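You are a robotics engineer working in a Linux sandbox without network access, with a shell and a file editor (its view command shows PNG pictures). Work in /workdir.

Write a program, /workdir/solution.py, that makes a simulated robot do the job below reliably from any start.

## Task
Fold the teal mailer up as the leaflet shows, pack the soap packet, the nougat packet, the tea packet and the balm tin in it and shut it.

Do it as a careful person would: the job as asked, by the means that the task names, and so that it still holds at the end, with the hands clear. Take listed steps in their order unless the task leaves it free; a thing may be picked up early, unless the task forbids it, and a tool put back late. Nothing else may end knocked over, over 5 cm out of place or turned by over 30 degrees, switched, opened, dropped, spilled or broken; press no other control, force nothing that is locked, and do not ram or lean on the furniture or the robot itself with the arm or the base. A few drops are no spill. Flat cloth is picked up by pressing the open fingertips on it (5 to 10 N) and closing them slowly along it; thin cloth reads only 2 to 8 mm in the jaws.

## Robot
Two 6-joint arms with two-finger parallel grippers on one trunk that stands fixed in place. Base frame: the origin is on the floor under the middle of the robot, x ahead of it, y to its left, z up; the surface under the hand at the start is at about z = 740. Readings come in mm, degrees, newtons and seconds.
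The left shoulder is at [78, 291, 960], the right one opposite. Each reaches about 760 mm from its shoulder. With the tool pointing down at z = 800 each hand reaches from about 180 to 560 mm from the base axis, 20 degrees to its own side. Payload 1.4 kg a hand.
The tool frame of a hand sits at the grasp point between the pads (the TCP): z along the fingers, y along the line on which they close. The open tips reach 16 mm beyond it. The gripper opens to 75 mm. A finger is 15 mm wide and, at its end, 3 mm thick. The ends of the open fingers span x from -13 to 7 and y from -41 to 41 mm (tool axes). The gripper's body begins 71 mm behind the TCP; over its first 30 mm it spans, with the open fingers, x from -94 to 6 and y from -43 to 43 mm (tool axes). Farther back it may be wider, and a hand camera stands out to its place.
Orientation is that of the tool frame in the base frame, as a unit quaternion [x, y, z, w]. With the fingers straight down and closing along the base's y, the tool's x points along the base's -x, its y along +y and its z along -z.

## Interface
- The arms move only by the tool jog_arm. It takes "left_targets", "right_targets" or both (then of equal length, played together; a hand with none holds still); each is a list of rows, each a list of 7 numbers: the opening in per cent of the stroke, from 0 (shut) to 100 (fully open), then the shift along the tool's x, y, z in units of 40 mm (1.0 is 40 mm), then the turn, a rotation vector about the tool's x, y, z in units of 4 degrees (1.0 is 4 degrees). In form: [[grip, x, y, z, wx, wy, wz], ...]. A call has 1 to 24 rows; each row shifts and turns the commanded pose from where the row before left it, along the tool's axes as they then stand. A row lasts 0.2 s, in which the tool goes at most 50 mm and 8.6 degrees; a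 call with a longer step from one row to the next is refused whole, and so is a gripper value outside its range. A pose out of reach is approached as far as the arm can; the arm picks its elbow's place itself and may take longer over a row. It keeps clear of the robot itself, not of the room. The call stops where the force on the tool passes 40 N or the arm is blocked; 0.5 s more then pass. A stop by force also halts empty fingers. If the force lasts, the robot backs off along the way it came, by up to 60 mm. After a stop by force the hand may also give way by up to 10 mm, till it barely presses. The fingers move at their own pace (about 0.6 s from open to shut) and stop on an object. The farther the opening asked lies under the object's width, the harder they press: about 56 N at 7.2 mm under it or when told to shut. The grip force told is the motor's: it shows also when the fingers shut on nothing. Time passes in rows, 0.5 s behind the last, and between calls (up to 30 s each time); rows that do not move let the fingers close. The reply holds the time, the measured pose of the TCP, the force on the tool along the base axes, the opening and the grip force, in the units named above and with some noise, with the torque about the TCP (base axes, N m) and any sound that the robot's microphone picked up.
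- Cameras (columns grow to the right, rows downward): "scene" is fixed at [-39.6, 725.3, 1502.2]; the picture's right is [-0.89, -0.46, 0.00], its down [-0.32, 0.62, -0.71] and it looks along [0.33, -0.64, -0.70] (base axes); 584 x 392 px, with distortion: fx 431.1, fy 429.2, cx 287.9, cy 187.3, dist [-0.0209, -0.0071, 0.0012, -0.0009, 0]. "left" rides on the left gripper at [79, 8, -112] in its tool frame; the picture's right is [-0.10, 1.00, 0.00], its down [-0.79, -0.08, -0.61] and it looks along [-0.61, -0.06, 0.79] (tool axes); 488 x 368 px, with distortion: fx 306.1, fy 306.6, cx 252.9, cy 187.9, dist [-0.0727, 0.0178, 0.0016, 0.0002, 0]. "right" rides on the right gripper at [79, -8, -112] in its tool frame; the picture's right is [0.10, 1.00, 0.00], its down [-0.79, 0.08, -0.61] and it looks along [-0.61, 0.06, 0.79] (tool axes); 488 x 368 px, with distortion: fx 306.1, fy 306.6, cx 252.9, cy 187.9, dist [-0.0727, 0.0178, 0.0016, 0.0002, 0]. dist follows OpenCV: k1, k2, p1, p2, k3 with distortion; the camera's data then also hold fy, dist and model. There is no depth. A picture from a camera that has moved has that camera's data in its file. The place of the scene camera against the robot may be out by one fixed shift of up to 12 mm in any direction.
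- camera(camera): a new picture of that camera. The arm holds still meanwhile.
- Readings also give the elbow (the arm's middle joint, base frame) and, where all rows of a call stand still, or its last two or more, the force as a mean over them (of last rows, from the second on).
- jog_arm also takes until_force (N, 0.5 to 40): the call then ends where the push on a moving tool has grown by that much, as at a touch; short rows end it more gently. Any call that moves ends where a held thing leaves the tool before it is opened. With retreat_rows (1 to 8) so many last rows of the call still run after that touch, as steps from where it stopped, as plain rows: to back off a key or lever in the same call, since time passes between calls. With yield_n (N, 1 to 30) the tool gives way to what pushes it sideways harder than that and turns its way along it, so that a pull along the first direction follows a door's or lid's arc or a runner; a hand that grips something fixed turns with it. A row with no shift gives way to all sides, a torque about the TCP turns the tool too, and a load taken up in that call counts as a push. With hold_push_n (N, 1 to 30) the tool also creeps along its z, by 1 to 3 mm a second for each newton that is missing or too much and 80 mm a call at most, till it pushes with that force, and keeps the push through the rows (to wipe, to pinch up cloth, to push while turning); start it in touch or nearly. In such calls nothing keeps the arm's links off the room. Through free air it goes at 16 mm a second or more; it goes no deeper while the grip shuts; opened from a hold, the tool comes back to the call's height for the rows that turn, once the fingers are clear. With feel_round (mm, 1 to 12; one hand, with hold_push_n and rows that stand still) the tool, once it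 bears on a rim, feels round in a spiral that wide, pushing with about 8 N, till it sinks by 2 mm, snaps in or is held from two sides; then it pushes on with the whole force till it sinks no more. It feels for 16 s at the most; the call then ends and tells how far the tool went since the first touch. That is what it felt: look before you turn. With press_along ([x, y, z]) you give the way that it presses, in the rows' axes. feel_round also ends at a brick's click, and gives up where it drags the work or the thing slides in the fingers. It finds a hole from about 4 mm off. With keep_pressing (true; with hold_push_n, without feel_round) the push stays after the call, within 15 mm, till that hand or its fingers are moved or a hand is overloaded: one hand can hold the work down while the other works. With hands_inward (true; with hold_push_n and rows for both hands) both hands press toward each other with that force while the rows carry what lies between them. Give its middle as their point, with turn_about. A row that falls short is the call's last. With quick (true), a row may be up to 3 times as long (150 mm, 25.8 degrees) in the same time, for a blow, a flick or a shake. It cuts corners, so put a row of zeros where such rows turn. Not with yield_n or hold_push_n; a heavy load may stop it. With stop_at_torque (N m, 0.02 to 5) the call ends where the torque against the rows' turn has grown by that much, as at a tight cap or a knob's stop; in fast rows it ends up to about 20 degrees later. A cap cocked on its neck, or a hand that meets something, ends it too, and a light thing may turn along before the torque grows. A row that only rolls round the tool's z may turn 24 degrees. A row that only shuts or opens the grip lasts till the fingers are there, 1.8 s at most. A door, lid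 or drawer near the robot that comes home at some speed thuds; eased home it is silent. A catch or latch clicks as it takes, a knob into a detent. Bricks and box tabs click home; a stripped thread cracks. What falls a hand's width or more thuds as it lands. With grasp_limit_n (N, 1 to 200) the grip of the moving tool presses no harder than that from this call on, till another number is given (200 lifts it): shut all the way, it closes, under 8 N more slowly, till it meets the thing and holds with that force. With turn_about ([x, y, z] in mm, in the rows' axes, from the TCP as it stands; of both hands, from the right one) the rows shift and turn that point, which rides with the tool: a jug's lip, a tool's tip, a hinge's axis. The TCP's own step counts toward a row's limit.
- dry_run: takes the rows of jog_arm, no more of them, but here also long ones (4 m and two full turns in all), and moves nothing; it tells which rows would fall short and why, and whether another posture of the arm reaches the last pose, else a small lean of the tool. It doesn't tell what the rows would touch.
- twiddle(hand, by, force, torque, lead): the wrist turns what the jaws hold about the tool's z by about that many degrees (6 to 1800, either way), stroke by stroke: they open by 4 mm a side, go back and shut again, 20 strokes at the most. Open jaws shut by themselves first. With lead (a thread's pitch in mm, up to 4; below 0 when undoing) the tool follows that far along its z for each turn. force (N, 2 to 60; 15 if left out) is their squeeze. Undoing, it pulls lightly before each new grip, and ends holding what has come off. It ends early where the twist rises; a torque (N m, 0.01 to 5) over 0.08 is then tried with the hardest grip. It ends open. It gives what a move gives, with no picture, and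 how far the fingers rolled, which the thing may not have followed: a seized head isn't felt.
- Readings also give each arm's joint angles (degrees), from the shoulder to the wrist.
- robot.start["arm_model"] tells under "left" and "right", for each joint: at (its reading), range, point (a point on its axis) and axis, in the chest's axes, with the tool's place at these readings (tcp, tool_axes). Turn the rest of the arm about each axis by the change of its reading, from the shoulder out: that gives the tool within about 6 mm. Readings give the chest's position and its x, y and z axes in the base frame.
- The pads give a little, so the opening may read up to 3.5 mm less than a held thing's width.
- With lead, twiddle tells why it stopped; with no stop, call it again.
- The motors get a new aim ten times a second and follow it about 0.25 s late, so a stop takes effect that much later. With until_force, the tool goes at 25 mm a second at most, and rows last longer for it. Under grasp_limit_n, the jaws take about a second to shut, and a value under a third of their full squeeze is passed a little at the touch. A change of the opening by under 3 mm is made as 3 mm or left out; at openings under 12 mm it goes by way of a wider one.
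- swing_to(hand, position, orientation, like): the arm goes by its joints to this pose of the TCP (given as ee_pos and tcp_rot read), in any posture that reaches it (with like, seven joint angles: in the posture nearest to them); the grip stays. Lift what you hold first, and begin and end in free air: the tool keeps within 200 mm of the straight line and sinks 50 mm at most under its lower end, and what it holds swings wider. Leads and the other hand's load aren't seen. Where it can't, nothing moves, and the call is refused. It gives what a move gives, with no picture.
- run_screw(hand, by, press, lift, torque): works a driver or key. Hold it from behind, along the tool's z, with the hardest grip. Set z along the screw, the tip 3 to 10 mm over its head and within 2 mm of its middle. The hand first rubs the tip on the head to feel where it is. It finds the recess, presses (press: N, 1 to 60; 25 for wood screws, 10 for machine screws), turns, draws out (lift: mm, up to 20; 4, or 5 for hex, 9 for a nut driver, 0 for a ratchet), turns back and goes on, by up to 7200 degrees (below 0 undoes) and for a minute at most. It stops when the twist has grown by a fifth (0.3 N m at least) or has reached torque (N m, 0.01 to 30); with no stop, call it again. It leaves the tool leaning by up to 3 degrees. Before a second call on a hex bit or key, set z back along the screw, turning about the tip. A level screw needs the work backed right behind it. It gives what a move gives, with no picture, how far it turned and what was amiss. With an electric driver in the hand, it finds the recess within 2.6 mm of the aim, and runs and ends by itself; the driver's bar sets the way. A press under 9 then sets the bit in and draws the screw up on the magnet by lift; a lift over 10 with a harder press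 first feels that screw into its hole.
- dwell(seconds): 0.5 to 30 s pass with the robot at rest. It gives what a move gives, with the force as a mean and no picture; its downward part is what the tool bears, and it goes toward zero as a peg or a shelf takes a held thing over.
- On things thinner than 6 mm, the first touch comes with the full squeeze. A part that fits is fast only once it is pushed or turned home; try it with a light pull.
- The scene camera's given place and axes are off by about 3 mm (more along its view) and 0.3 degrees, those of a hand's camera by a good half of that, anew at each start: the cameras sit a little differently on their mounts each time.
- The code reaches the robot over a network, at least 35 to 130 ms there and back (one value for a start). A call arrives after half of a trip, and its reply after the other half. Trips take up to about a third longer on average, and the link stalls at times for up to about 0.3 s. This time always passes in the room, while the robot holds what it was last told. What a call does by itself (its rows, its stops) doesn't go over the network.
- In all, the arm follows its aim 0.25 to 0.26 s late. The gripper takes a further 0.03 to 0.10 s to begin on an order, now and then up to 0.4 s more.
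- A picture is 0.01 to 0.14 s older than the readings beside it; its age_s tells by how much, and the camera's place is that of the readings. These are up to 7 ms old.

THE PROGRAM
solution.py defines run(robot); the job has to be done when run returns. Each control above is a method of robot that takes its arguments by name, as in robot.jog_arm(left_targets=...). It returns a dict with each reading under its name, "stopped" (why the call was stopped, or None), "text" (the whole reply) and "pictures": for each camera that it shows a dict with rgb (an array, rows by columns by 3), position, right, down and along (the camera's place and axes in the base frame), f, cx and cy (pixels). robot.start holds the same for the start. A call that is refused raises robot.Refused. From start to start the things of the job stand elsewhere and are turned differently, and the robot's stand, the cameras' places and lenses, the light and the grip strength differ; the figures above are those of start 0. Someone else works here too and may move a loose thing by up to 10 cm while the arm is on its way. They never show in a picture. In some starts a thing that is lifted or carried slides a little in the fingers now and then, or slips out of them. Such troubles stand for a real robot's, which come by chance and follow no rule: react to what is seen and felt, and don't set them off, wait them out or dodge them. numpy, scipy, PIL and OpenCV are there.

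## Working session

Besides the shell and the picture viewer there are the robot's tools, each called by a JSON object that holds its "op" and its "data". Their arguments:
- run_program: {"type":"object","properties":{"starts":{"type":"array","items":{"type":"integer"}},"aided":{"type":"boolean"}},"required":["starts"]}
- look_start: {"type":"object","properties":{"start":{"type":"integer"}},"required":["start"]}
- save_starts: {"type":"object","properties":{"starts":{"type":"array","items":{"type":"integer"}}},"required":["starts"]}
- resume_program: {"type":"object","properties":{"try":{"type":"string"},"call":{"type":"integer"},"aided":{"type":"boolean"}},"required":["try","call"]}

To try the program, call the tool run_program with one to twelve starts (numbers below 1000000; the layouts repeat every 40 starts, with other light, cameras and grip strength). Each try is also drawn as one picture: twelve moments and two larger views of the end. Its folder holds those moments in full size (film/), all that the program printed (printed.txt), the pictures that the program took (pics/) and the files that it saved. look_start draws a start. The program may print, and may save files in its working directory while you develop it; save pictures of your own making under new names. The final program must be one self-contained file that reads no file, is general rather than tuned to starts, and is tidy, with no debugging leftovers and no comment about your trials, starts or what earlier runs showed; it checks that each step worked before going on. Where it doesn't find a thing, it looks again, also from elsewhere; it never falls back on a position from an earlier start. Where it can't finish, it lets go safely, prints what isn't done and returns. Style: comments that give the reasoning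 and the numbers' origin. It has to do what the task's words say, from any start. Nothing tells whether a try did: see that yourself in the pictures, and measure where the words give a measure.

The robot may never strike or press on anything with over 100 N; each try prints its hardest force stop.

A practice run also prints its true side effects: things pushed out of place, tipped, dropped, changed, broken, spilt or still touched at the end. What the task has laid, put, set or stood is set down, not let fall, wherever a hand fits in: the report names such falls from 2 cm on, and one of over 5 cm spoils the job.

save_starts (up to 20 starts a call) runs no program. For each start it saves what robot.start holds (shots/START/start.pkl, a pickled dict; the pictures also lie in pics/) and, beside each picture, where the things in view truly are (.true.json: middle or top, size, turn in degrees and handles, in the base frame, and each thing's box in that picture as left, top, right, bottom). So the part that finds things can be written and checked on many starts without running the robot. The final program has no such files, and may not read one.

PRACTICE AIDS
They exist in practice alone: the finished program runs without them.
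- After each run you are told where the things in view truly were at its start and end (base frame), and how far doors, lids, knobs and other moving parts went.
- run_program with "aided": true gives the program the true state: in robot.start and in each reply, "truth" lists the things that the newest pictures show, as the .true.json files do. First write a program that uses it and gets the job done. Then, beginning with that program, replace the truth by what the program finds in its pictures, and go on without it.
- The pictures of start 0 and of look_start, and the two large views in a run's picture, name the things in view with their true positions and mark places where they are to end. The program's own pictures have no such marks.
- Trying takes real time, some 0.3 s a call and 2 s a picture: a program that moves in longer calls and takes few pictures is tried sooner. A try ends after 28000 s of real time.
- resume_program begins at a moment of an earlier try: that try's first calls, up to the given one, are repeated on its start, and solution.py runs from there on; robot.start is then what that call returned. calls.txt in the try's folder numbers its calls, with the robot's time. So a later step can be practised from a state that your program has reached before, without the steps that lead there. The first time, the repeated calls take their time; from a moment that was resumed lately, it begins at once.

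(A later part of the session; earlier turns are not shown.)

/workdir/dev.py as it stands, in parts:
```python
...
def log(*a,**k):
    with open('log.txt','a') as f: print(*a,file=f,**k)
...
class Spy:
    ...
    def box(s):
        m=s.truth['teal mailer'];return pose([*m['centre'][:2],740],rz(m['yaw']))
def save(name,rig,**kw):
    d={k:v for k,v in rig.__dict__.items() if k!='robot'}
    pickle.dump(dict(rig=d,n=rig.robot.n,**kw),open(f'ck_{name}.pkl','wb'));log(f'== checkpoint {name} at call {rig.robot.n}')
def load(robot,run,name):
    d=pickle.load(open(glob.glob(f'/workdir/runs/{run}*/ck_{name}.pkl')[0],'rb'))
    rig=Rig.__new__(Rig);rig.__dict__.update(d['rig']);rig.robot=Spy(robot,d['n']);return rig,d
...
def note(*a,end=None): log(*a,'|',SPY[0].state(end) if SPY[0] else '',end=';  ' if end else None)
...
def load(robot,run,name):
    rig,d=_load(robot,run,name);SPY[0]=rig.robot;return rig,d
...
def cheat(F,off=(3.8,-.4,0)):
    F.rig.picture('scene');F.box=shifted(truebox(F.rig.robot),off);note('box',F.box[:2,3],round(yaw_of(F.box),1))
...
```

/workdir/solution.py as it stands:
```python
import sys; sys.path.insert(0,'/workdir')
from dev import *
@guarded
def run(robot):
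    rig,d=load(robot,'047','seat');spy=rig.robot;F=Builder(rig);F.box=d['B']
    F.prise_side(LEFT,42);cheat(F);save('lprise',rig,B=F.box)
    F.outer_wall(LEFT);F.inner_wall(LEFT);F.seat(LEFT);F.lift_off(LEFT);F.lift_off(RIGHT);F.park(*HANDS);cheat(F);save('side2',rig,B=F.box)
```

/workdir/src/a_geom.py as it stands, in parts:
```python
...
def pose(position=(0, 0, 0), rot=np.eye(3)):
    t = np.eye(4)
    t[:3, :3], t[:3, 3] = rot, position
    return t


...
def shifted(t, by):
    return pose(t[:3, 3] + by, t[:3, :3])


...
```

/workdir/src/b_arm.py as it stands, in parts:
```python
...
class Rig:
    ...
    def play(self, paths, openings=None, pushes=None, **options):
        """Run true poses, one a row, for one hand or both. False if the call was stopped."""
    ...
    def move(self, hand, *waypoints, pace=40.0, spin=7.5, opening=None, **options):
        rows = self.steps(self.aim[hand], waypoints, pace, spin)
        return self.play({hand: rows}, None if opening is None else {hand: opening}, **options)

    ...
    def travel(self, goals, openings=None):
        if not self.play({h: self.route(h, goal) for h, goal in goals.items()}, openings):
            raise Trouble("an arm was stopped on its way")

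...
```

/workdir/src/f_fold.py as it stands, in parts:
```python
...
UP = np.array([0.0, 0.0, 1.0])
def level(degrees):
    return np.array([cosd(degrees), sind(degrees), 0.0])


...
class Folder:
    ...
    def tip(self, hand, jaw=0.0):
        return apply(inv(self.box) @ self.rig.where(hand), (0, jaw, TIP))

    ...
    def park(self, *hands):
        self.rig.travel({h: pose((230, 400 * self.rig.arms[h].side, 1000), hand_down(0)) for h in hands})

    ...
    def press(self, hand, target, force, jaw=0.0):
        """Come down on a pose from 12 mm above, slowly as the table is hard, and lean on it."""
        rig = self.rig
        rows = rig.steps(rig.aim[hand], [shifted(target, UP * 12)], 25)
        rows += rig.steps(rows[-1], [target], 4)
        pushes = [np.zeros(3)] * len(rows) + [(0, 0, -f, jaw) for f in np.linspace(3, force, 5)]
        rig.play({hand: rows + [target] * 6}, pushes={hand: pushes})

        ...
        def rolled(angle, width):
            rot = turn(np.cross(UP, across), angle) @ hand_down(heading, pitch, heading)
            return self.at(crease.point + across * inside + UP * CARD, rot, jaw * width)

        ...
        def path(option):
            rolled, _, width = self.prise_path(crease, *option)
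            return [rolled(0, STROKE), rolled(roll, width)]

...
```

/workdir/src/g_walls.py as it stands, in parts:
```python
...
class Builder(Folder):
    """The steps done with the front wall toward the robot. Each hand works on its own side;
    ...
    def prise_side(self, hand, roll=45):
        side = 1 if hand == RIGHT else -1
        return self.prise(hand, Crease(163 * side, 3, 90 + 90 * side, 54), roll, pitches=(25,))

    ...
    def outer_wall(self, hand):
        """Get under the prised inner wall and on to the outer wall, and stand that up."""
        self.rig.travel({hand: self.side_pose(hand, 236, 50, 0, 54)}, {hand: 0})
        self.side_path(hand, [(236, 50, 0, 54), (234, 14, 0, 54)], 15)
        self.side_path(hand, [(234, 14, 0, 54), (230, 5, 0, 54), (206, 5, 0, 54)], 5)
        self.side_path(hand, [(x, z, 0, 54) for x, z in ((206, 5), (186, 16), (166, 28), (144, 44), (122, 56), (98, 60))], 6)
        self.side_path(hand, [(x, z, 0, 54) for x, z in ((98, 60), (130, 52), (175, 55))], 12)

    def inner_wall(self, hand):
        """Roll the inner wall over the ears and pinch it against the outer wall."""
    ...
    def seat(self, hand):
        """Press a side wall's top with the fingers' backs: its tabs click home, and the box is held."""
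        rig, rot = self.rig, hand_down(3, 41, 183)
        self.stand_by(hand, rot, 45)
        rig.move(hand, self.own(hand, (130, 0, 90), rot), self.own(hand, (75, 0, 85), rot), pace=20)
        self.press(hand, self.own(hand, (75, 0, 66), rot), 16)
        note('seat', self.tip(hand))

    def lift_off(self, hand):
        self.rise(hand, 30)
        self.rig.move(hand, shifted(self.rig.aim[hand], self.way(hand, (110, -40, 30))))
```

```bash
cd /workdir && cat src/f_fold.py src/g_walls.py
```

```text
# ----------------------------------------------------------------- folding

UP = np.array([0.0, 0.0, 1.0])


def level(degrees):
    return np.array([cosd(degrees), sind(degrees), 0.0])


def other(hand):
    return RIGHT if hand == LEFT else LEFT


class Crease:
    """A point on a crease of the blank lying on the table, the direction from its flap to
    the panel that the flap folds onto, and the flap's length."""

    def __init__(self, x, y, inward, length):
        self.point, self.inward, self.length = np.array([x, y, 0.0]), inward, length

    def arc(self, radius, angle):
        """The point of the flap's underside at this radius when it is folded by `angle`."""
        across, out = level(self.inward), CARD / 2
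        return (self.point + UP * out + radius * (UP * sind(angle) - across * cosd(angle))
                - out * (UP * cosd(angle) + across * sind(angle)))

    def normal(self, angle):
        """The direction in which the flap moves at that angle."""
        return UP * cosd(angle) + level(self.inward) * sind(angle)


class Folder:
    """Hand movements on the mailer, given in its frame."""

    def __init__(self, rig):
        self.rig = rig
        self.box = np.eye(4)

    def at(self, point, rot, jaw=0.0):
        """The tool pose that puts the fingertips (or the one `jaw` mm along the tool's y) on a point."""
        return self.box @ pose(np.asarray(point, float) - rot @ (0, jaw, TIP), rot)

    def own(self, hand, point, rot, jaw=0.0):
        """The same for figures given for the right hand, mirrored across the box for the left."""
        if hand == RIGHT:
            return self.at(point, rot, jaw)
        return self.at(np.multiply(point, (-1, 1, 1)), rot * np.outer((-1, 1, 1), (1, -1, 1)), -jaw)

    def way(self, hand, direction):
        return self.box[:3, :3] @ np.multiply(direction, (1 if hand == RIGHT else -1, 1, 1))

    def tip(self, hand, jaw=0.0):
        return apply(inv(self.box) @ self.rig.where(hand), (0, jaw, TIP))

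    def choose(self, hand, options, path_of):
        """Of several ways to hold the hand, the one that keeps farthest from the joints' limits."""
        scores = [self.rig.ease(hand, path_of(option)) for option in options]
        if max(scores) < 0:
            raise Trouble(f"the {hand} arm can't reach the mailer there")
        return options[int(np.argmax(scores))]

    def park(self, *hands):
        self.rig.travel({h: pose((230, 400 * self.rig.arms[h].side, 1000), hand_down(0)) for h in hands})

    def rise(self, hand, by=70.0):
        aim = self.rig.aim[hand]
        self.rig.play({hand: [aim] + self.rig.steps(aim, [shifted(aim, UP * by)], 25)})

    def press(self, hand, target, force, jaw=0.0):
        """Come down on a pose from 12 mm above, slowly as the table is hard, and lean on it."""
        rig = self.rig
        rows = rig.steps(rig.aim[hand], [shifted(target, UP * 12)], 25)
        rows += rig.steps(rows[-1], [target], 4)
        pushes = [np.zeros(3)] * len(rows) + [(0, 0, -f, jaw) for f in np.linspace(3, force, 5)]
        rig.play({hand: rows + [target] * 6}, pushes={hand: pushes})

    def hold(self, hand, point, lean, toward, force=15.0):
        """Pin the card down with shut fingertips."""
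        def target(heading):
            return self.at((*point, CARD + 3 * sind(lean)), hand_down(heading, lean, toward))

        heading = self.choose(hand, (toward + 90, toward - 90), lambda h: [target(h)])
        self.rig.travel({hand: shifted(target(heading), UP * 80)}, {hand: 0})
        self.press(hand, target(heading), force)
        note('hold', self.tip(hand), self.rig.force(hand))

    def prise_path(self, crease, heading, pitch=0.0):
        across = level(crease.inward)
        jaw = np.sign(hand_down(heading)[:, 1] @ across) / 2
        inside = (STROKE - crease.length) * 0.55

        def rolled(angle, width):
            rot = turn(np.cross(UP, across), angle) @ hand_down(heading, pitch, heading)
            return self.at(crease.point + across * inside + UP * CARD, rot, jaw * width)

        return rolled, jaw, crease.length + inside

    def prise(self, hand, crease, roll=45.0, pitches=(0, 15)):
        """Lift a flap off the table. No fingertip gets under flat card, so one finger presses beside
        the crease while the other squeezes the flap's edge, and the hand rolls about the first."""
        rig = self.rig

        def path(option):
            rolled, _, width = self.prise_path(crease, *option)
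            return [rolled(0, STROKE), rolled(roll, width)]

        option = self.choose(hand, [(crease.inward + s, p) for s in (90, -90) for p in pitches], path)
        rolled, jaw, width = self.prise_path(crease, *option)
        flat, force = -2.5, 25.0        # the outer finger stands on the table, a card's thickness lower
        rig.travel({hand: shifted(rolled(flat, STROKE), UP * 60)}, {hand: STROKE})
        self.press(hand, rolled(flat, STROKE), force, 0.7 * jaw * STROKE)
        rig.play({hand: [rolled(flat, width)] * 6}, {hand: 0}, {hand: [(0, 0, -force, 0.85 * jaw * width)]},
                 grasp_limit_n=12)
        caught = rig.gap(hand)
        note('prise', option, 'caught', caught, width, self.tip(hand, jaw * caught))
        # A steady squeeze would slide the pressing finger over the crease before the flap is steep
        # enough to stop it, so the jaws close by their least step, 3 mm, only as the roll goes on.
        angles = np.r_[np.arange(flat, roll, 2.5), [roll] * 5]
        gaps = caught - 3 * np.searchsorted((-5, 17, 29, 39), angles)
        rig.play({hand: [rolled(a, g + 2) for a, g in zip(angles, gaps)]}, {hand: gaps},
                 {hand: [(0, 0, -force, 1.1 * jaw * width)]})
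        note('  kept', rig.gap(hand), gaps[-1], rig.reading[hand + '_grasp_force'])
        rig.play({hand: [rolled(roll, width)] * 3}, {hand: width + 3},
                 {hand: [(0, 0, -f, jaw * width) for f in (force, force / 2, 0)]}, grasp_limit_n=200)
        rig.move(hand, shifted(rolled(roll * 0.8, width), UP * 25), shifted(rolled(roll / 3, width), UP * 75), pace=20)
        note('  off')
        return caught > crease.length - 3

    def back_wall(self, hand, bend=142.0):
        rig, holder = self.rig, other(hand)
        back = Crease(0, 56.4, -90, 58)

        def mark(point, lean):
            return self.own(hand, point, hand_down(180, lean, -90))

        self.hold(holder, (0, -32), 54, 90, 20)
        scoop = [mark((0, 292, 64), 55), mark((0, 292, 14), 55), mark((0, 290, 4), 55), mark((0, 262, 4), 55)]
        lift = [mark((0, y, z), 57) for y, z in ((258, 30), (245, 80), (205, 125), (160, 150), (115, 140), (88, 95))]
        sweep = [(mark(back.arc(50, a), np.interp(a, (80, 120, 145), (55, 38, 30))), self.way(hand, back.normal(a)))
                 for a in np.linspace(80, bend, 7)]
        rig.travel({hand: scoop[0]}, {hand: 0})
        rig.move(hand, scoop[1], pace=20)
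        rig.move(hand, *scoop[2:], pace=5)
        note('under', self.tip(hand))
        rig.move(hand, *lift, pace=12)
        push = rig.drive(hand, sweep, 3, 8)
        rig.robot.dwell(seconds=20)
        rig.back_off(hand, [p for p, _ in sweep[-3::-2]] + [mark((0, 110, 75), 55), mark((70, 135, 205), 55)], push)
        self.rise(holder, 15)
        rig.move(holder, shifted(rig.aim[holder], self.box[:3, :3] @ (0, -90, 70)))
        note('off')
def rolled_hand(roll, pitch=0.0, toward=180.0):
    """Jaws along the box's x and the gripper's back to the lid; the fingertips are pitched toward
    the lid, which keeps the body off it, and then swung by `roll` toward the middle of the box."""
    return rz(toward - 180) @ ry(roll) @ hand_down(90, pitch, 90)


class Builder(Folder):
    """The steps done with the front wall toward the robot. Each hand works on its own side;
    figures are given for the right one and mirrored for the left."""

    def carry(self, hand, goal, lid=85.0):
        """Take the blank by the top of its standing lid and set it down at `goal`."""
        rig, start = self.rig, self.box
        grasp = inv(start) @ self.own(hand, Crease(35, 56.4, -90, 219).arc(160, lid), hand_down(180, 45, 180))
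        clear = grasp @ pose((0, 0, -45))
        way = [shifted(blend(start, goal, s), UP * up) @ grasp for s, up in ((0, 35), (0.33, 35), (0.67, 35), (1, 35))]
        above = shifted(start @ clear, UP * 50)
        rig.travel({hand: above}, {hand: STROKE})
        rig.move(hand, start @ grasp, pace=15)
        rig.grip(hand, 0)
        note('gripped', rig.gap(hand))
        rig.move(hand, *way, pace=12, spin=4)
        rig.settle(hand, way[-1])
        note('carried')
        rig.move(hand, shifted(rig.aim[hand], UP * -35), pace=8)
        rig.grip(hand, STROKE)
        rig.move(hand, goal @ grasp @ pose((0, 0, -130)), pace=20)
        self.box = goal
        note('put')

    def stand_by(self, hand, rot, opening):
        """Turn the hand where it can't touch the standing lid."""
        self.rig.travel({hand: self.own(hand, (200, -70, 130), rot)}, {hand: opening})

    def pin(self, hand, point=(0, 1), gap=44.0, pitch=42.0, tilt=0.0, heading=178.0):
        """Press the floor down from the side. Two spread fingertips also keep it from turning."""
        rot, (x, y) = rx(tilt) @ hand_down(heading, pitch, heading), point
        self.stand_by(hand, rot, gap)
        self.rig.move(hand, self.own(hand, (x + 60, -12, 100), rot), self.own(hand, (x + 10, y / 2, 50), rot))
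        self.press(hand, self.own(hand, (x, y, CARD + 5), rot), 28)
        note('pin', self.tip(hand), self.rig.force(hand))

    def unpin(self, hand):
        rig = self.rig
        rig.play({hand: [rig.aim[hand]] * 2})
        rig.move(hand, *(shifted(rig.aim[hand], self.way(hand, by)) for by in ((10, -5, 50), (40, -15, 95), (170, -50, 120))),
                 pace=30)

    def front_wall(self, hand, bend=140.0):
        rig, x, gap = self.rig, 18, 30
        front = Crease(x, -56.4, 90, 58.2)

        def mark(point, lean):
            return self.own(hand, point, rx(lean) @ hand_down(180, 42, 180), gap / 2)

        scoop = [mark((x, -126, 50), 30), mark((x, -124, 18), 33), mark((x, -122, 10), 35), mark((x, -103, 10), 35)]
        sweep = [(mark(front.arc(47, a), 40), self.way(hand, front.normal(a))) for a in np.linspace(24, bend, 15)]
        self.pin(other(hand), (22, 20), 0, 47, 10, 180)
        rig.travel({hand: scoop[0]}, {hand: gap})
        rig.move(hand, scoop[1], pace=20)
        rig.move(hand, *scoop[2:], pace=5)
        note('under', self.tip(hand, -rig.arms[hand].side * gap / 2))
        push = rig.drive(hand, sweep, 1.5, 10, -rig.arms[hand].side * gap / 2)
        note("held"); rig.robot.dwell(seconds=20)
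        rig.back_off(hand, [p for p, _ in sweep[-3:-9:-2]] + [mark((x + 20, -95, 90), 30)], push)
        self.unpin(other(hand))
        note('off')

    def ear(self, hand, end, bend=140.0):
        """Swing the ear of the back (end = 1) or front wall (-1) into the box."""
        rig = self.rig

        def mark(radius, angle, behind):
            x = radius * cosd(angle) + behind * sind(angle)
            y = behind * cosd(angle) - radius * sind(angle)
            toward = np.interp(angle, (0, 90, 140), (175, 152, 142) if end > 0 else (160, 155, 155))
            return self.own(hand, (95 + x, end * (57 + y), 32), rolled_hand(52, 0, toward))

        start = [mark(75, 0, 28 if end > 0 else 45), mark(39, 0, 30)]
        sweep = [(mark(39, a, np.interp(a, (100, 140), (9, 5))), self.way(hand, (-sind(a), -end * cosd(a), 0)))
                 for a in np.linspace(0, bend, 11)]
        rig.travel({hand: shifted(start[0], UP * 50)}, {hand: 0})
        rig.move(hand, *start, pace=20)
        push = rig.drive(hand, sweep, 0.5, 5)
        note("held"); rig.robot.dwell(seconds=10)
        rig.back_off(hand, [p for p, _ in sweep[-3:-7:-2]] + [shifted(sweep[-5][0], self.way(hand, (60, 0, 50)))], push)
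        note('off')

    def prise_side(self, hand, roll=45):
        side = 1 if hand == RIGHT else -1
        return self.prise(hand, Crease(163 * side, 3, 90 + 90 * side, 54), roll, pitches=(25,))

    def square(self, hand, heading=3.0):
        """Lay the fingers' slanted backs on two ears and draw them together: the long walls stand up."""
        rig, rot = self.rig, hand_down(heading, 41, heading + 180)
        self.stand_by(hand, rot, 72)
        rig.move(hand, self.own(hand, (130, -10, 100), rot), self.own(hand, (80, -3, 85), rot))
        self.press(hand, self.own(hand, (80, -3, 64), rot), 12)
        note('rails', self.tip(hand))
        gaps = np.linspace(72, 42, 8)
        rig.play({hand: [self.own(hand, (80, -3, z), rot) for z in np.linspace(64, 58, 8)]}, {hand: gaps},
                 {hand: [(0, 0, -14)]})
        note('square', self.tip(hand), rig.force(hand))

    def side_pose(self, hand, x, z, gap, roll):
        """The hand astride a side wall, with its outer fingertip at x, z."""
        return self.own(hand, (x, -10, z), rolled_hand(roll, 32), -gap / 2)

    def side_path(self, hand, keys, pace, push=(0, 0, 0)):
        keys = np.array(keys, float)
        rows = [keys[0]]
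        for a, b in zip(keys, keys[1:]):
            count = int(np.ceil(np.abs(b - a).max() / pace))
            rows += [a + (b - a) * (i + 1) / count for i in range(count)]
        self.rig.play({hand: [self.side_pose(hand, *row) for row in rows]}, {hand: [row[2] for row in rows]},
                      {hand: [self.way(hand, push)]})
        note('   ', keys[-1], self.tip(hand, self.rig.arms[hand].side * self.rig.gap(hand) / 2).round(), self.rig.gap(hand))

    def outer_wall(self, hand):
        """Get under the prised inner wall and on to the outer wall, and stand that up."""
        self.rig.travel({hand: self.side_pose(hand, 236, 50, 0, 54)}, {hand: 0})
        self.side_path(hand, [(236, 50, 0, 54), (234, 14, 0, 54)], 15)
        self.side_path(hand, [(234, 14, 0, 54), (230, 5, 0, 54), (206, 5, 0, 54)], 5)
        self.side_path(hand, [(x, z, 0, 54) for x, z in ((206, 5), (186, 16), (166, 28), (144, 44), (122, 56), (98, 60))], 6)
        self.side_path(hand, [(x, z, 0, 54) for x, z in ((98, 60), (130, 52), (175, 55))], 12)

    def inner_wall(self, hand):
        """Roll the inner wall over the ears and pinch it against the outer wall."""
        rig, gap, jaw = self.rig, 27, -self.rig.arms[hand].side * 27 / 2

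        def mark(angle):
            roll = np.interp(angle, (115, 150, 190), (54, 40, 15))
            x, z = 98.3 + 20 * cosd(angle) + 1.5 * sind(angle), 59.5 + 20 * sind(angle) - 1.5 * cosd(angle)
            return (self.own(hand, (x, -10, z), rolled_hand(roll, 32), gap / 2),
                    self.way(hand, (-sind(angle), 0, cosd(angle))))

        rig.travel({hand: self.side_pose(hand, 175, 55, gap, 54)}, {hand: gap})
        self.side_path(hand, [(175, 55, gap, 54), (150, 42, gap, 54), (130, 50, gap, 54), (112, 55, gap, 54)], 6)
        push = rig.drive(hand, [mark(a) for a in np.arange(110, 195, 12)], 2, 9, jaw)
        note('top')
        rig.back_off(hand, [mark(180)[0], mark(165)[0]], push, 2)
        self.side_path(hand, [(102, 50, gap, 30), (101, 46, 44, 28), (101, 38, 42, 0)], 4)
        self.side_path(hand, [(101, 38, 42, 0), (101, 20, 36, 0)], 4)
        self.side_path(hand, [(101, 20, 36, 0), (101, 16, 17, 0)], 3)
        rig.play({hand: [self.side_pose(hand, 100, 16, 10, 0)] * 5}, {hand: 7})
        note('pinched', rig.gap(hand))
        rig.play({hand: [rig.aim[hand]] * 3}, {hand: 30})
        self.rise(hand, 60)
        note('off')

    def seat(self, hand):
        """Press a side wall's top with the fingers' backs: its tabs click home, and the box is held."""
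        rig, rot = self.rig, hand_down(3, 41, 183)
        self.stand_by(hand, rot, 45)
        rig.move(hand, self.own(hand, (130, 0, 90), rot), self.own(hand, (75, 0, 85), rot), pace=20)
        self.press(hand, self.own(hand, (75, 0, 66), rot), 16)
        note('seat', self.tip(hand))

    def lift_off(self, hand):
        self.rise(hand, 30)
        self.rig.move(hand, shifted(self.rig.aim[hand], self.way(hand, (110, -40, 30))))
```

```bash
cd /workdir && cat dev.py chk.py t2.py two.py last.sh; cat runs/025_start8/solution.py
```

```text
"""dev harness: loads src/*.py into one namespace, logs, checkpoints"""
import glob,pickle,os,time,traceback
for _f in sorted(glob.glob('/workdir/src/*.py')): exec(compile(open(_f).read(),_f,'exec'))
np.set_printoptions(precision=1,suppress=True,linewidth=200)
def log(*a,**k):
    with open('log.txt','a') as f: print(*a,file=f,**k)
SHORT={'front wall':'F','back wall':'B','lid':'lid','tuck flap':'T','left front ear':'lfe','right front ear':'rfe','left back ear':'lbe','right back ear':'rbe','left outer wall':'lo','left wall top':'lt','left inner wall':'li','right outer wall':'ro','right wall top':'rt','right inner wall':'ri','left lid wing':'lw','right lid wing':'rw'}
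class Spy:
    def __init__(s,robot,n=0):
        s.robot=robot;s.Refused=robot.Refused;s.start=dict(robot.start);s.n=n;s.truth={};s.see(robot.start);s.t=0
    def see(s,r):
        s.truth={t['name']:t for t in r.get('truth',[])}
    def __getattr__(s,name):
        def call(**kw):
            r=getattr(s.robot,name)(**kw);s.n+=1;s.see(r);s.t=r.get('time',s.t)
            if r.get('stopped'): log('   #%d stopped: %s'%(s.n,r['stopped']))
            for l in r['text'].split('\n'):
                if any(w in l for w in('sound','short','heard','click','thud','microphone')): log('   #%d'%s.n,l[:200])
            return r
        return call
    def angles(s): return {v:s.truth['teal mailer '+k]['now'] for k,v in SHORT.items() if 'teal mailer '+k in s.truth}
    def state(s,only=None):
        m=s.truth.get('teal mailer');a=s.angles()
        return ('' if only else '#%d '%s.n)+s.delta(dict(a,**(dict(x=m['centre'][0],y=m['centre'][1],yaw=m['yaw'],tilt=m['tilt']) if m else {})))
    seen={}
    def delta(s,a):
        ch={k:v for k,v in a.items() if abs(v-s.seen.get(k,0))>=1.5};s.seen.update(ch);return ' '.join(f'{k}={v:.0f}' for k,v in ch.items())
    def box(s):
        m=s.truth['teal mailer'];return pose([*m['centre'][:2],740],rz(m['yaw']))
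def save(name,rig,**kw):
    d={k:v for k,v in rig.__dict__.items() if k!='robot'}
    pickle.dump(dict(rig=d,n=rig.robot.n,**kw),open(f'ck_{name}.pkl','wb'));log(f'== checkpoint {name} at call {rig.robot.n}')
def load(robot,run,name):
    d=pickle.load(open(glob.glob(f'/workdir/runs/{run}*/ck_{name}.pkl')[0],'rb'))
    rig=Rig.__new__(Rig);rig.__dict__.update(d['rig']);rig.robot=Spy(robot,d['n']);return rig,d
def tipT(B,p,R): return B@pose(np.array(p,float)-R@[0,0,TIP],R)
def tip(rig,h,B): return apply(inv(B)@rig.where(h),[0,0,TIP])
def shot(rig,*cams):
    for c in cams or ['scene']: rig.picture(c)
def relocate(rig,h,B):
    v=rig.picture(h);f=fit_camera(v,inv(B)@v.place,(30,20,12,8,5,3,3))
    Bn=v.place@inv(f[0]);p=apply(inv(Bn)@rig.where(h),[0,0,TIP]);w=apply(Bn,[p[0],p[1],0])
    R=rz(yaw_of(Bn));return pose([*(w-R@[p[0],p[1],0])[:2],740],R)
def ptT(B,p,R,pt): return B@pose(np.array(p,float)-R@np.array(pt,float),R)
def ptat(rig,h,B,pt): return apply(inv(B)@rig.where(h),pt)
def leanof(rig,h,B):
    z=(inv(B)@rig.where(h))[:3,2];return np.degrees([np.arctan2(z[0],-z[2]),np.arctan2(z[1],-z[2])])
def segd(a0,a1,b0,b1):
    u=a1-a0;v=b1-b0;w=a0-b0
    a=(u*u).sum(-1)+1e-9;b=(u*v).sum(-1);c=(v*v).sum(-1)+1e-9;d=(u*w).sum(-1);e=(v*w).sum(-1)
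    s=np.clip((b*e-c*d)/(a*c-b*b+1e-6),0,1);t=np.clip((b*s+e)/c,0,1);s=np.clip((b*t-d)/a,0,1)
    return np.linalg.norm(w+s[...,None]*u-t[...,None]*v,axis=-1)
CAPN=['motor','back','front','cam','brk','rail','f+','f-','g+','g-','fore','wrist','w2']
def capsules(arm,q,op):
    T,P,A=arm.chain(q);s=arm.side;o=op/2
    C=np.array([[-44,0,-170,-44,0,-110,34],[-80,-28,-87,-80,28,-87,17],[-10,-28,-87,-10,28,-87,17],[85,-8,-112,85,8,-112,24],[0,0,-110,70,0,-120,14],[-44,-45,-95,-44,45,-95,14],
     [0,o+2,12,0,o+12,-60,7],[0,-o-2,12,0,-o-12,-60,7],[0,o+2,12,-80,o+12,-58,7],[0,-o-2,12,-80,-o-12,-58,7]],float)
    return np.r_[apply(T,C[:,:3]),P[2:5]],np.r_[apply(T,C[:,3:6]),P[3:6]],np.r_[C[:,6],40,50,30]
def clearance(arms,q,op=(0,0)):
    a0,a1,ra=capsules(arms[LEFT],q[0],op[0]);b0,b1,rb=capsules(arms[RIGHT],q[1],op[1])
    d=segd(a0[:,None],a1[:,None],b0[None],b1[None])-ra[:,None]-rb;i,j=np.unravel_index(d.argmin(),d.shape)
    return round(d.min()),CAPN[i],CAPN[j]
def offline(i=15):
    st=pickle.load(open(f'/workdir/shots/{i}/start.pkl','rb'));return {h:Arm(st,h) for h in HANDS}
def ik(arm,T,push=None):
    az=np.degrees(np.arctan2(T[1,3]-300*arm.side,T[0,3]-60));best=None
    for roll in (0,-80,80):
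        c,q,m=arm.command_for(T,np.array([-az,30,90,60,90,roll]),push)
        if m<.5: return q
def guarded(f):
    def run(robot):
        t=time.time()
        try: f(robot)
        except Exception: log(traceback.format_exc()[-500:])
        log('wall %.0f'%(time.time()-t))
    return run
SPY=[None]
def note(*a,end=None): log(*a,'|',SPY[0].state(end) if SPY[0] else '',end=';  ' if end else None)
_load=load
def load(robot,run,name):
    rig,d=_load(robot,run,name);SPY[0]=rig.robot;return rig,d
def fresh(robot):
    SPY[0]=Spy(robot);return Rig(SPY[0])
def truebox(spy):
    m=spy.truth['teal mailer'];B=pose([*m['centre'][:2],740],rz(m['yaw']));P=[];Q=[]
    for k,t in spy.truth.items():
        for nm,x in(('left outer wall',-98.3),('right outer wall',98.3)):
            if k.endswith(nm): P.append([x,0]);Q.append(t['pivot'][:2])
        for nm,y in(('front wall',-56.4),('back wall',56.4)):
            if k.endswith(nm): P.append([0,y]);Q.append(t['pivot'][:2])
    P=np.array(P+[[0,0]],float);Q=np.array(Q+[m['centre'][:2]])
    f=lambda x:np.r_[(P@rz(x[2])[:2,:2].T+x[:2]-Q).ravel(),x[2]-m['yaw']]
    x=least_squares(f,[*m['centre'][:2],m['yaw']]).x;return pose([x[0],x[1],740],rz(x[2]))
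def cheat(F,off=(3.8,-.4,0)):
    F.rig.picture('scene');F.box=shifted(truebox(F.rig.robot),off);note('box',F.box[:2,3],round(yaw_of(F.box),1))
DEBUG=False
from dev import *
LONG={'F':'front','B':'back','lid':'lid','T':'tuck','lfe':'left front ear','rfe':'right front ear','lbe':'left back ear','rbe':'right back ear','lo':'left outer','lt':'left top','li':'left inner','ro':'right outer','rt':'right top','ri':'right inner','lw':'left wing','rw':'right wing'}
SH={v:k for k,v in LONG.items()};SH['floor']='floor'
def A(**k): return {LONG[n]:v for n,v in k.items()}
def boxpts(x0,x1,y0,y1,z0,z1,d=6):
    g=[np.linspace(a,b,max(2,int(abs(b-a)/d)+1)) for a,b in((x0,x1),(y0,y1),(z0,z1))]
    P=np.stack(np.meshgrid(*g,indexing='ij'),-1);m=np.zeros(P.shape[:3],bool);m[[0,-1]]=1;m[:,[0,-1]]=1;m[:,:,[0,-1]]=1
    return P[m]
def cyl(a,b,r,d=7):
    a=np.array(a,float);b=np.array(b,float);u=unit(b-a);v=unit(np.cross(u,[.3,.5,.8]));w=np.cross(u,v)
    t=np.linspace(0,1,int(np.linalg.norm(b-a)/d)+2);an=np.linspace(0,6.283,int(6.283*r/d)+3)
    return (a+t[:,None,None]*(b-a)+r*(np.cos(an)[:,None]*v+np.sin(an)[:,None]*w)).reshape(-1,3)
_c={}
def cloud(gap):
    gap=round(gap)
    if gap in _c: return _c[gap]
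    out={}
    for s,n in((1,'+'),(-1,'-')):
        t=[];f=[]
        for h in np.arange(0,87,3.):
            x0=-8-min(h,78)*(86/78);th=3+min(h,78)*25/78
            p=boxpts(x0,7,gap/2,gap/2+th,16-h,16-h,3);p=p[(np.isclose(p[:,0],x0))|(np.isclose(p[:,0],7))|np.isclose(p[:,1],gap/2)|np.isclose(p[:,1],gap/2+th)]
            (t if h<12 else f).append(np.unique(p,axis=0)*[1,s,1])
        out['tip'+n]=np.vstack(t);out['fin'+n]=np.vstack(f)
    out['rail']=boxpts(-94,6,-45,45,-101,-71);out['motor']=cyl((-44,0,-101),(-44,0,-190),34)
    out['cam']=np.vstack([cyl((-10,0,-130),(75,0,-122),7),boxpts(72,100,-22,22,-135,-105)])
    _c[gap]=out;return out
def polydist(P,poly):
    a=poly;b=np.roll(poly,-1,0);e=b-a;d=P[:,None,:2]-a
    t=np.clip((d*e).sum(-1)/(e*e).sum(-1),0,1);dist=np.linalg.norm(d-t[...,None]*e,axis=-1).min(1)
    cr=((a[:,1]>P[:,None,1])!=(b[:,1]>P[:,None,1]))&(d[...,0]<d[...,1]*e[:,0]/(e[:,1]+1e-12));dist[cr.sum(1)%2==1]=0
    return np.hypot(dist,np.maximum(np.abs(P[:,2]-1.5)-1.5,0))
ARMS=offline(8)
def handpts(hand,T,gap,B,q=None):
    """T in box frame"""
    out={k:apply(T,v) for k,v in cloud(gap).items()}
    if q is not None:
        _,P,_=ARMS[hand].chain(q);P=apply(inv(B),P)
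        out['wrist']=np.vstack([cyl(P[3],P[4],36,10),cyl(P[4],P[5],34,10)]);out['fore']=cyl(P[2],P[3],36,14)
    return out
def near(pts,angles,lim=12,skip=()):
    ps=panel_poses(angles);res={}
    for n,(par,at,inw,poly) in PANELS.items():
        if SH[n] in skip: continue
        Ti=inv(ps[n]);lo=poly.min(0)-lim;hi=poly.max(0)+lim
        for k,p in pts.items():
            l=apply(Ti,p);l=l[(np.abs(l[:,2]-1.5)<lim+1.5)&(l[:,:2]>lo).all(1)&(l[:,:2]<hi).all(1)]
            if len(l):
                d=polydist(l,poly).min()
                if d<lim: res[SH[n]+':'+k]=int(d)
    for k,p in pts.items():
        if not k.startswith(('tip','fin')) and p[:,2].min()<lim: res['table:'+k]=int(p[:,2].min())
    return res
from scipy.spatial import cKDTree
def hh(a,b):
    return int(cKDTree(np.vstack(list(a.values()))).query(np.vstack(list(b.values())),distance_upper_bound=60)[0].clip(0,60).min())
class FakeRig(Rig):
    def __init__(s): s.arms=ARMS
FR=FakeRig()
def tp(p,R,jaw=0): return pose(np.asarray(p,float)-R@(0,jaw,TIP),R)
def check(hand,T,gap,angles,B,otherq=None,lim=12,skip=('floor',),q0=None):
    q=ARMS[hand].posture(B@T) if q0 is None else q0
    ok=q is not None and FR.trace(hand,[B@T],q)
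    if ok: q=ok[1][0]
    r=near(handpts(hand,T,gap,B,q),angles,lim,skip)
    s=('m%d'%ARMS[hand].margin(q) if ok else 'UNREACH' if q is None else 'PLATE/LIM')
    if otherq is not None and q is not None:
        qs=(q,otherq) if hand==LEFT else (otherq,q);s+=' arm%s'%(clearance(ARMS,qs,(gap,0) if hand==LEFT else (0,gap)),)
    return q,s+' '+' '.join(f'{k}={v}' for k,v in r.items())
def draw(scenes,out='v/a.png',sc=1.0):
    rows=[]
    for hands,angles in scenes:
        ims=[]
        for ax in([[1,0,0],[0,-1,0]],[[1,0,0],[0,0,-1]],[[0,1,0],[0,0,-1]]):
            W,H=int(520*sc),int(320*sc);im=np.full((H,W,3),255,np.uint8);ax=np.array(ax,float);o=np.array([W/2,H/2 if ax[1,1] else H-15])
            f=lambda p:(p@ax.T*sc+o).astype(np.int32)
            for pts,c in zip(hands,[(200,60,60),(60,60,200)]):
                for p in pts.values():
                    u=f(p);u=u[(u>=0).all(1)&(u<[W,H]).all(1)];im[u[:,1],u[:,0]]=c
            ps=panel_poses(angles)
            for n,(_,_,_,poly) in PANELS.items(): cv2.polylines(im,[f(apply(ps[n],np.c_[poly,0*poly[:,0]+1.5]))],True,(0,120,0),1)
            cv2.rectangle(im,(0,0),(W-1,H-1),(180,180,180));ims.append(im)
        rows.append(np.hstack(ims))
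    cv2.imwrite(out,np.vstack(rows))
class Dummy:
    def __getattr__(s,n): return lambda **k:None
class Mock(Rig):
    """follows true poses exactly and records them"""
    def __init__(s):
        s.arms=ARMS;s.robot=Dummy();s.opening={h:75 for h in HANDS};s.rec=[]
        s.aim={h:pose((230,400*ARMS[h].side,1000),hand_down(0)) for h in HANDS};s.q={h:ARMS[h].posture(s.aim[h]) for h in HANDS};s.qc=dict(s.q)
    def joints(s,h): return s.q[h]
    def where(s,h): return s.aim[h]
    def force(s,h): return np.zeros(3)
    def gap(s,h): return 65
    def play(s,paths,openings=None,pushes=None,**o):
        n=max(len(p) for p in paths.values());pl={}
        for h,p in paths.items():
            p=list(p)+[p[-1]]*(n-len(p));t=s.trace(h,p,pushes=(pushes or {}).get(h))
            if t is None:
                k=next(i for i in range(1,n+1) if s.trace(h,p[:i],pushes=(pushes or {}).get(h)) is None)
                raise Trouble(f'{h} cant reach row {k}/{n} {apply(p[k-1],(0,0,16))} {ARMS[h].posture(p[k-1])}')
            g=list(np.atleast_1d((openings or {}).get(h,s.opening[h])));pl[h]=p,s.trace(h,p)[1],g+[g[-1]]*(n-len(g)),t[1]
        for i in range(n):
            for h,(p,q,g,qc) in pl.items(): s.aim[h],s.q[h],s.opening[h],s.qc[h]=p[i],q[i],g[i],qc[i]
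            s.rec.append((list(pl),dict(s.aim),dict(s.q),dict(s.opening),dict(s.qc)))
        return True
def report(F,label,angles,push=(),skip=(),lim=10,by=LEFT):
    """push: hinges that give way (in order); angles is updated"""
    rig=F.rig;worst={};mm=99;ac=(999,);B=F.box;last=None;ang=dict(angles);snap=[]
    kids=lambda n:[n]+[k for c,v in PANELS.items() if v[0]==n for k in kids(c)]
    for i,(hs,aim,q,op,qc) in enumerate(rig.rec):
        pts={h:handpts(h,inv(B)@aim[h],op[h],B,q[h]) for h in HANDS if h in hs or push}
        for n in push:
            for _ in range(60):
                if not near({k:v for k,v in pts[by].items() if k[:3] in('tip','fin')},ang,.8,[v for k,v in SH.items() if k not in kids(LONG[n])]): break
                ang[LONG[n]]=ang.get(LONG[n],0)+1
        sk=['floor',*skip]
        if len(pts)==2:
            d=hh(*pts.values())
            if d<worst.get('hands',(25,))[0]: worst['hands']=(d,i)
        for h in pts:
            for k,v in near(pts[h],ang,lim,sk).items():
                if h==by and k.split(':')[1][:3] in('tip','fin') and any(LONG.get(k.split(':')[0]) in kids(LONG[n]) for n in push): continue
                k=h[0].upper()+'.'+k.rstrip('+-')
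                if v<worst.get(k,(99,))[0]: worst[k]=(v,i)
        mm=min(mm,*[ARMS[h].margin(qc[h]) for h in hs]);ac=min(ac,clearance(ARMS,(qc[LEFT],qc[RIGHT]),(op[LEFT],op[RIGHT]))+(i,))
        snap.append(([pts[h] for h in pts],dict(ang)))
    print(f'{label}: n={len(rig.rec)} m={mm:.0f} arm={ac}',*[f'{n}->{ang.get(LONG[n])}' for n in push],*[f'{k}={v[0]}@{v[1]}' for k,v in worst.items()])
    rig.rec=[];return snap
def mock(X=450,yaw=-90,Y=0):
    F=Builder(Mock());F.box=pose([X,Y,740],rz(yaw));return F
import dev;dev.note=lambda *a,**k:None
from chk import *
F=mock(440);a=A(B=78,F=78,T=10,lbe=75,lfe=82,rbe=75,rfe=82,li=22,ri=22)
F.stand_by(RIGHT,rolled_hand(52,0,160),0);F.pin(LEFT);F.rig.rec=[];F.outer_wall(RIGHT);F.unpin(LEFT);F.square(LEFT);s=report(F,'sq',a,skip=['ro','rt','ri'])
a.update(A(B=89,F=89));F.inner_wall(RIGHT);s=report(F,'side',a,skip=['ro','rt','ri','rfe','rbe'])
import cv2,glob,sys,numpy as np
r=sorted(glob.glob('runs/*'))[-1] if len(sys.argv)<2 else glob.glob(f'runs/{sys.argv[1]}*')[0]
k=lambda p:int(p.split('/')[-1].split('_')[0])
f=sorted(glob.glob(r+'/pics/*right.png')+glob.glob(r+'/pics/*left.png'),key=k)[-1]
g=sorted(glob.glob(r+'/pics/*scene.png'),key=k)[-1]
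a=cv2.resize(cv2.imread(f),None,fx=1.25,fy=1.25,interpolation=cv2.INTER_CUBIC);b=cv2.imread(g)[40:270,90:360];b=cv2.resize(b,(540,460),interpolation=cv2.INTER_CUBIC)
cv2.imwrite('v/a.png',np.hstack([a,b]))
ls -d /workdir/runs/*|tail -1
import sys; sys.path.insert(0,'/workdir')
from dev import *
@guarded
def run(robot):
    rig=fresh(robot);spy=rig.robot;F=Folder(rig);F.park(*HANDS)
    rig.picture('scene');B=spy.box();S=[];c=apply(B,[0,55,0])
    for h in HANDS:
        sg=rig.arms[h].side
        for x,y,z,hd,ln,tw in [(300,120,930,-30,-10,-30),(330,0,860,-100,0,0),(400,60,840,20,10,0),(330,60,830,-70,25,-90),(260,0,850,-40,15,90),(420,-40,870,-50,20,-40)]:
            T=pose([x+np.clip(c[0]-388,-20,30),y*sg+.7*c[1],z],hand_down(hd*sg,ln,tw*sg))
            if rig.ease(h,[T])<0: log('skip');continue
            rig.travel({h:T});rig.grip(h,75)
            v=rig.picture(h);f=fit_camera(v,inv(B)@v.place)
            log(h,None if f is None else len(f[1][0]))
            if f: S.append((v,*f))
        F.park(h)
    B2,e=calibrate(rig,S,B);log(e,B2[:3,3],yaw_of(B2),np.load('/workdir/truepose.npy')[8]*[1,1,57.296])
    rig.picture('scene');save('cal',rig,B=B2)
    F.box=B2;F.raise_back(LEFT);rig.picture('scene');save('back',rig,B=B2)
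```

```bash
cd /workdir && ls runs/049*/ runs/049*/film | head -50; cat runs/049*/log.txt; echo; cat runs/048*/solution.py; cat runs/048*/log.txt; cat runs/047*/log.txt
```

```text
runs/049_start8/:
calls.txt
ck_lprise.pkl
ck_side2.pkl
film
film.png
log.txt
pics
printed.txt
solution.py

runs/049_start8/film:
00_478s.png
01_478s.png
02_478s.png
03_478s.png
04_492s.png
05_492s.png
06_521s.png
07_521s.png
08_548s.png
09_548s.png
10_548s.png
11_548s.png
prise (90, 25) caught 69.4 65.55 [-156.7   -5.1   -1.9] | #258 lfe=76 rfe=90 rbe=90 ro=90 rt=95 ri=85 x=439 y=6 yaw=-91
  kept 58.1 57.400000000000006 0.1 | #259 lbe=75
  off | #261 lfe=81
box [442.9   5.7] -90.8 | #262 lbe=72
== checkpoint lprise at call 262
    [234.  14.   0.  54.] [-234.  -10.   15.] 0.0 | #264 F=88 B=89
    [206.   5.   0.  54.] [-208.   -8.    8.] 0.0 | #265 
    [98. 60.  0. 54.] [-100.  -11.   58.] 0.0 | #266 
    [175.  55.   0.  54.] [-175.  -11.   51.] 0.0 | #267 
    [112.  55.  27.  54.] [-112.  -11.   52.] 26.9 | #269 
top | #278 
    [101.  38.  42.   0.] [-102.   -8.   39.] 43.7 | #280 
    [101.  20.  36.   0.] [-101.  -10.   20.] 35.9 | #281 lfe=84
    [101.  16.  17.   0.] [-102.  -10.   15.] 16.8 | #282 
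pinched 7.8 | #283 lfe=87
off | #285 lfe=81
seat [-84.   -0.7  47.9] | #288 
box [442.5   5.3] -90.9 | #294 
== checkpoint side2 at call 294
wall 93

import sys; sys.path.insert(0,'/workdir')
from dev import *
@guarded
def run(robot):
    rig,d=load(robot,'047','seat');spy=rig.robot;F=Builder(rig);F.box=d['B'];h=LEFT
    cr=Crease(-163,0,0,53.8);rolled,jaw,width=F.prise_path(cr,90,25);flat=-2.5
    rig.travel({h:shifted(rolled(flat,75),UP*40)},{h:75})
    for sq,force,top in((12,22,12),(8,22,12),(5,22,12),(8,30,12),(6,26,40)):
        F.press(h,rolled(flat,75),force,.7*jaw*75)
        rig.play({h:[rolled(flat,width)]*8},{h:0},{h:[(0,0,-force,.85*jaw*width)]},grasp_limit_n=sq)
        log(f'sq {sq} f {force} caught',rig.gap(h),rig.reading['left_grasp_force'],F.tip(h,jaw*rig.gap(h)),F.tip(h,-jaw*rig.gap(h)),rig.force(h))
        for a in range(0,top+1,4):
            rig.play({h:[rolled(a,width)]*2},pushes={h:[(0,0,-force,1.1*jaw*width)]})
            log(f'  {a}:{leanof(rig,h,F.box)[0]:.0f} g{rig.gap(h):.1f} li{spy.angles()["li"]:.0f} lt{spy.angles()["lt"]:.0f} x{F.tip(h,jaw*rig.gap(h))[0]:.0f} f{rig.force(h)[2]:.0f}',end=';')
        rig.play({h:[rolled(top,width)]*3},{h:75},{h:[(0,0,-f,jaw*width) for f in(force,force/2,0)]},grasp_limit_n=200)
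        rig.move(h,shifted(rolled(top/2,75),UP*25),pace=20);note('off')
sq 12 f 22 caught 62.4 9.2 [-159.1   -6.9   -1.1] [-221.5   -7.1   -2.6] [ 0.3  0.1 21. ]
  0:0 g62.0 li0 lt1 x-157 f24;  4:-4 g62.0 li3 lt3 x-157 f21;  8:-7 g62.0 li5 lt5 x-156 f23;  12:-12 g60.8 li8 lt7 x-156 f21;off | #264 F=88 lfe=76 lbe=70 ro=90 rt=95 ri=85 x=439 y=6 yaw=-91
sq 8 f 22 caught 67.9 4.8 [-153.7   -6.1   -0.3] [-221.6   -6.2   -1.8] [-1.5 -0.5 21.2]
  0:-0 g64.7 li1 lt2 x-154 f22;  4:-4 g64.4 li3 lt3 x-154 f22;  8:-8 g64.4 li6 lt6 x-154 f24;  12:-12 g64.0 li8 lt8 x-153 f23;off | #272 
sq 5 f 22 caught 67.1 6.2 [-154.2   -6.8   -0.8] [-221.3   -6.6   -2.4] [-0.7 -0.6 20.2]
  0:-1 g62.0 li1 lt2 x-157 f22;  4:-5 g58.5 li6 lt1 x-160 f22;  8:-9 g54.2 li12 lt0 x-163 f20;  12:-13 g54.2 li16 lt0 x-162 f21;off | #280 
sq 8 f 30 caught 69.8 5.5 [-155.1  -11.2   -5.7] [-224.9  -11.1   -6.7] [ 0.1 -1.4 28.1]
  0:0 g67.1 li1 lt1 x-154 f27;  4:-3 g67.1 li3 lt2 x-153 f29;  8:-7 g67.1 li6 lt5 x-153 f30;  12:-12 g64.7 li9 lt7 x-154 f27;off | #288 
sq 6 f 26 caught 70.2 5.1 [-153.4  -10.2   -4. ] [-223.6  -10.3   -5.2] [-1.3 -0.6 25.1]
  0:-0 g67.1 li1 lt1 x-153 f24;  4:-5 g63.6 li5 lt3 x-156 f25;  8:-9 g60.1 li8 lt4 x-158 f24;  12:-13 g57.7 li13 lt3 x-160 f26;  16:-17 g57.7 li16 lt5 x-159 f26;  20:-20 g57.3 li19 lt6 x-157 f26;  24:-24 g57.3 li23 lt6 x-157 f24;  28:-27 g56.9 li28 lt6 x-156 f25;  32:-31 g56.9 li32 lt6 x-155 f25;  36:-36 g51.1 li40 lt-0 x-160 f24;  40:-39 g48.4 li42 lt1 x-161 f24;off | #303 lfe=81 lbe=76 li=17
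wall 100
   #249 heard: click, click
seat [79.6  0.1 58.4] [ 1.1  0.7 11.1] , 1153.8]
right joints allow a turn about the tool's z of: [10.0, -230.0]
chest position: [-0.3, -0.2, 959.8]
chest axes: [[1.0, 0.0, 0.0003], [0.0, 1.0, 0.0], [-0.0003, 0.0, 1.0]]
heard: click, click | #249 lfe=77 rfe=90 lbe=70 rbe=90 ro=90 rt=80 ri=99 x=439 y=6 yaw=-90
seat [82.9 -3.  52.5] [ 2.2  2.  25.3] | #250 rt=95 ri=85
box [442.5   5.9] -90.6 | #255 F=88 B=88
== checkpoint seat at call 255
prise (90, 25) caught 61.6 65.775 [-159.5   -5.     0.1] | #258 
  kept 0.0 | #260 li=6
  off | #262 lfe=82
box [442.8   5.6] -90.6 | #263 
== checkpoint lprise at call 263
    [234.  14.   0.  54.] [-233.  -10.   15.] 0.0 | #265 B=90
    [206.   5.   0.  54.] [-219.   -3.    4.] 0.0 | #266 lt=-4 li=3
    [98. 60.  0. 54.] [-99. -10.  57.] 0.0 | #267 lbe=76 lt=-2
    [175.  55.   0.  54.] [-175.  -11.   52.] 0.0 | #268 li=7
    [112.  55.  27.  54.] [-113.  -11.   53.] 26.9 | #270 
top | #279 
    [101.  38.  42.   0.] [-101.   -8.   38.] 41.3 | #281 
    [101.  20.  36.   0.] [-99.  -7.  23.] 35.5 | #282 lfe=86
    [101.  16.  17.   0.] [-100.  -10.   16.] 16.4 | #283 
pinched 7.0 | #284 
off | #286 lfe=82
box [443.5   5.4] -91.0 | #288 T=11
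== checkpoint side2 at call 289
wall 112
```

View /workdir/start0/pics/000_scene.png

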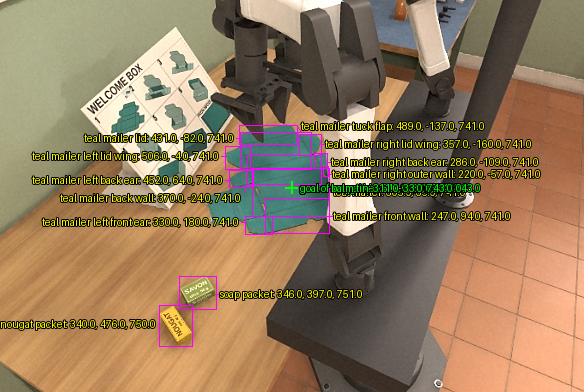

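```bash
cd /workdir && python - <<'E'
import re
s=open('src/f_fold.py').read()
a=s.index('        flat, force = -2.5, 25.0');b=s.index('    def back_wall')
new='''        flat, force = -2.5, 26.0        # the outer finger stands on the table, a card's thickness lower
        inward = self.box[:3, :3] @ level(crease.inward)
        rig.travel({hand: shifted(rolled(flat, STROKE), UP * 60)}, {hand: STROKE})
        self.press(hand, rolled(flat, STROKE), force, 0.55 * jaw * STROKE)
        # A steady squeeze would slide the pressing finger over the crease before the flap is steep
        # enough to stop it, so the jaws close to set widths, by their least step as the roll goes on.
        first = crease.length + 7
        gaps = np.r_[np.linspace(STROKE, first, 4)[1:], [first] * 3]
        rig.play({hand: [rolled(flat, g) for g in gaps]}, {hand: gaps},
                 {hand: [(*(4 * inward - force * UP), 0.6 * jaw * first)]})
        note('prise', option, 'caught', rig.gap(hand), rig.reading[hand + '_grasp_force'], self.tip(hand, -jaw * first))
        angles = np.r_[np.arange(flat, roll, 2.5), [roll] * 3]
        gaps = first - 3.1 * np.searchsorted((-5, 17, 32), angles)
        rig.play({hand: [rolled(a, g + 5) for a, g in zip(angles, gaps)]}, {hand: gaps},
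                 {hand: [(*(4 * inward - force * UP), 1.1 * jaw * width)]})
        kept = rig.reading[hand + "_grasp_force"]
        note('  kept', rig.gap(hand), gaps[-1], kept)
        rig.play({hand: [rolled(roll, width)] * 3}, {hand: width + 3},
                 {hand: [(0, 0, -f, jaw * width) for f in (force, force / 2, 0)]})
        rig.move(hand, shifted(rolled(roll * 0.8, width), UP * 25), shifted(rolled(roll / 3, width), UP * 75), pace=20)
        note('  off')
        return kept > 3

'''
open('src/f_fold.py','w').write(s[:a]+new+s[b:])
E
cat > solution.py <<'E'
import sys; sys.path.insert(0,'/workdir')
from dev import *
@guarded
def run(robot):
    rig,d=load(robot,'047','seat');spy=rig.robot;F=Builder(rig);B=d['B']
    for dx in (-3,0,3):
        F.box=B@pose((dx,0,0));log('dx',dx);F.prise_side(LEFT,15)
    F.box=B;F.prise_side(LEFT,45);cheat(F);save('lprise',rig,B=F.box)
    F.outer_wall(LEFT);F.inner_wall(LEFT);F.seat(LEFT);F.lift_off(LEFT);F.lift_off(RIGHT);F.park(*HANDS);cheat(F);save('side2',rig,B=F.box)
E
```

```text
(no output)
```

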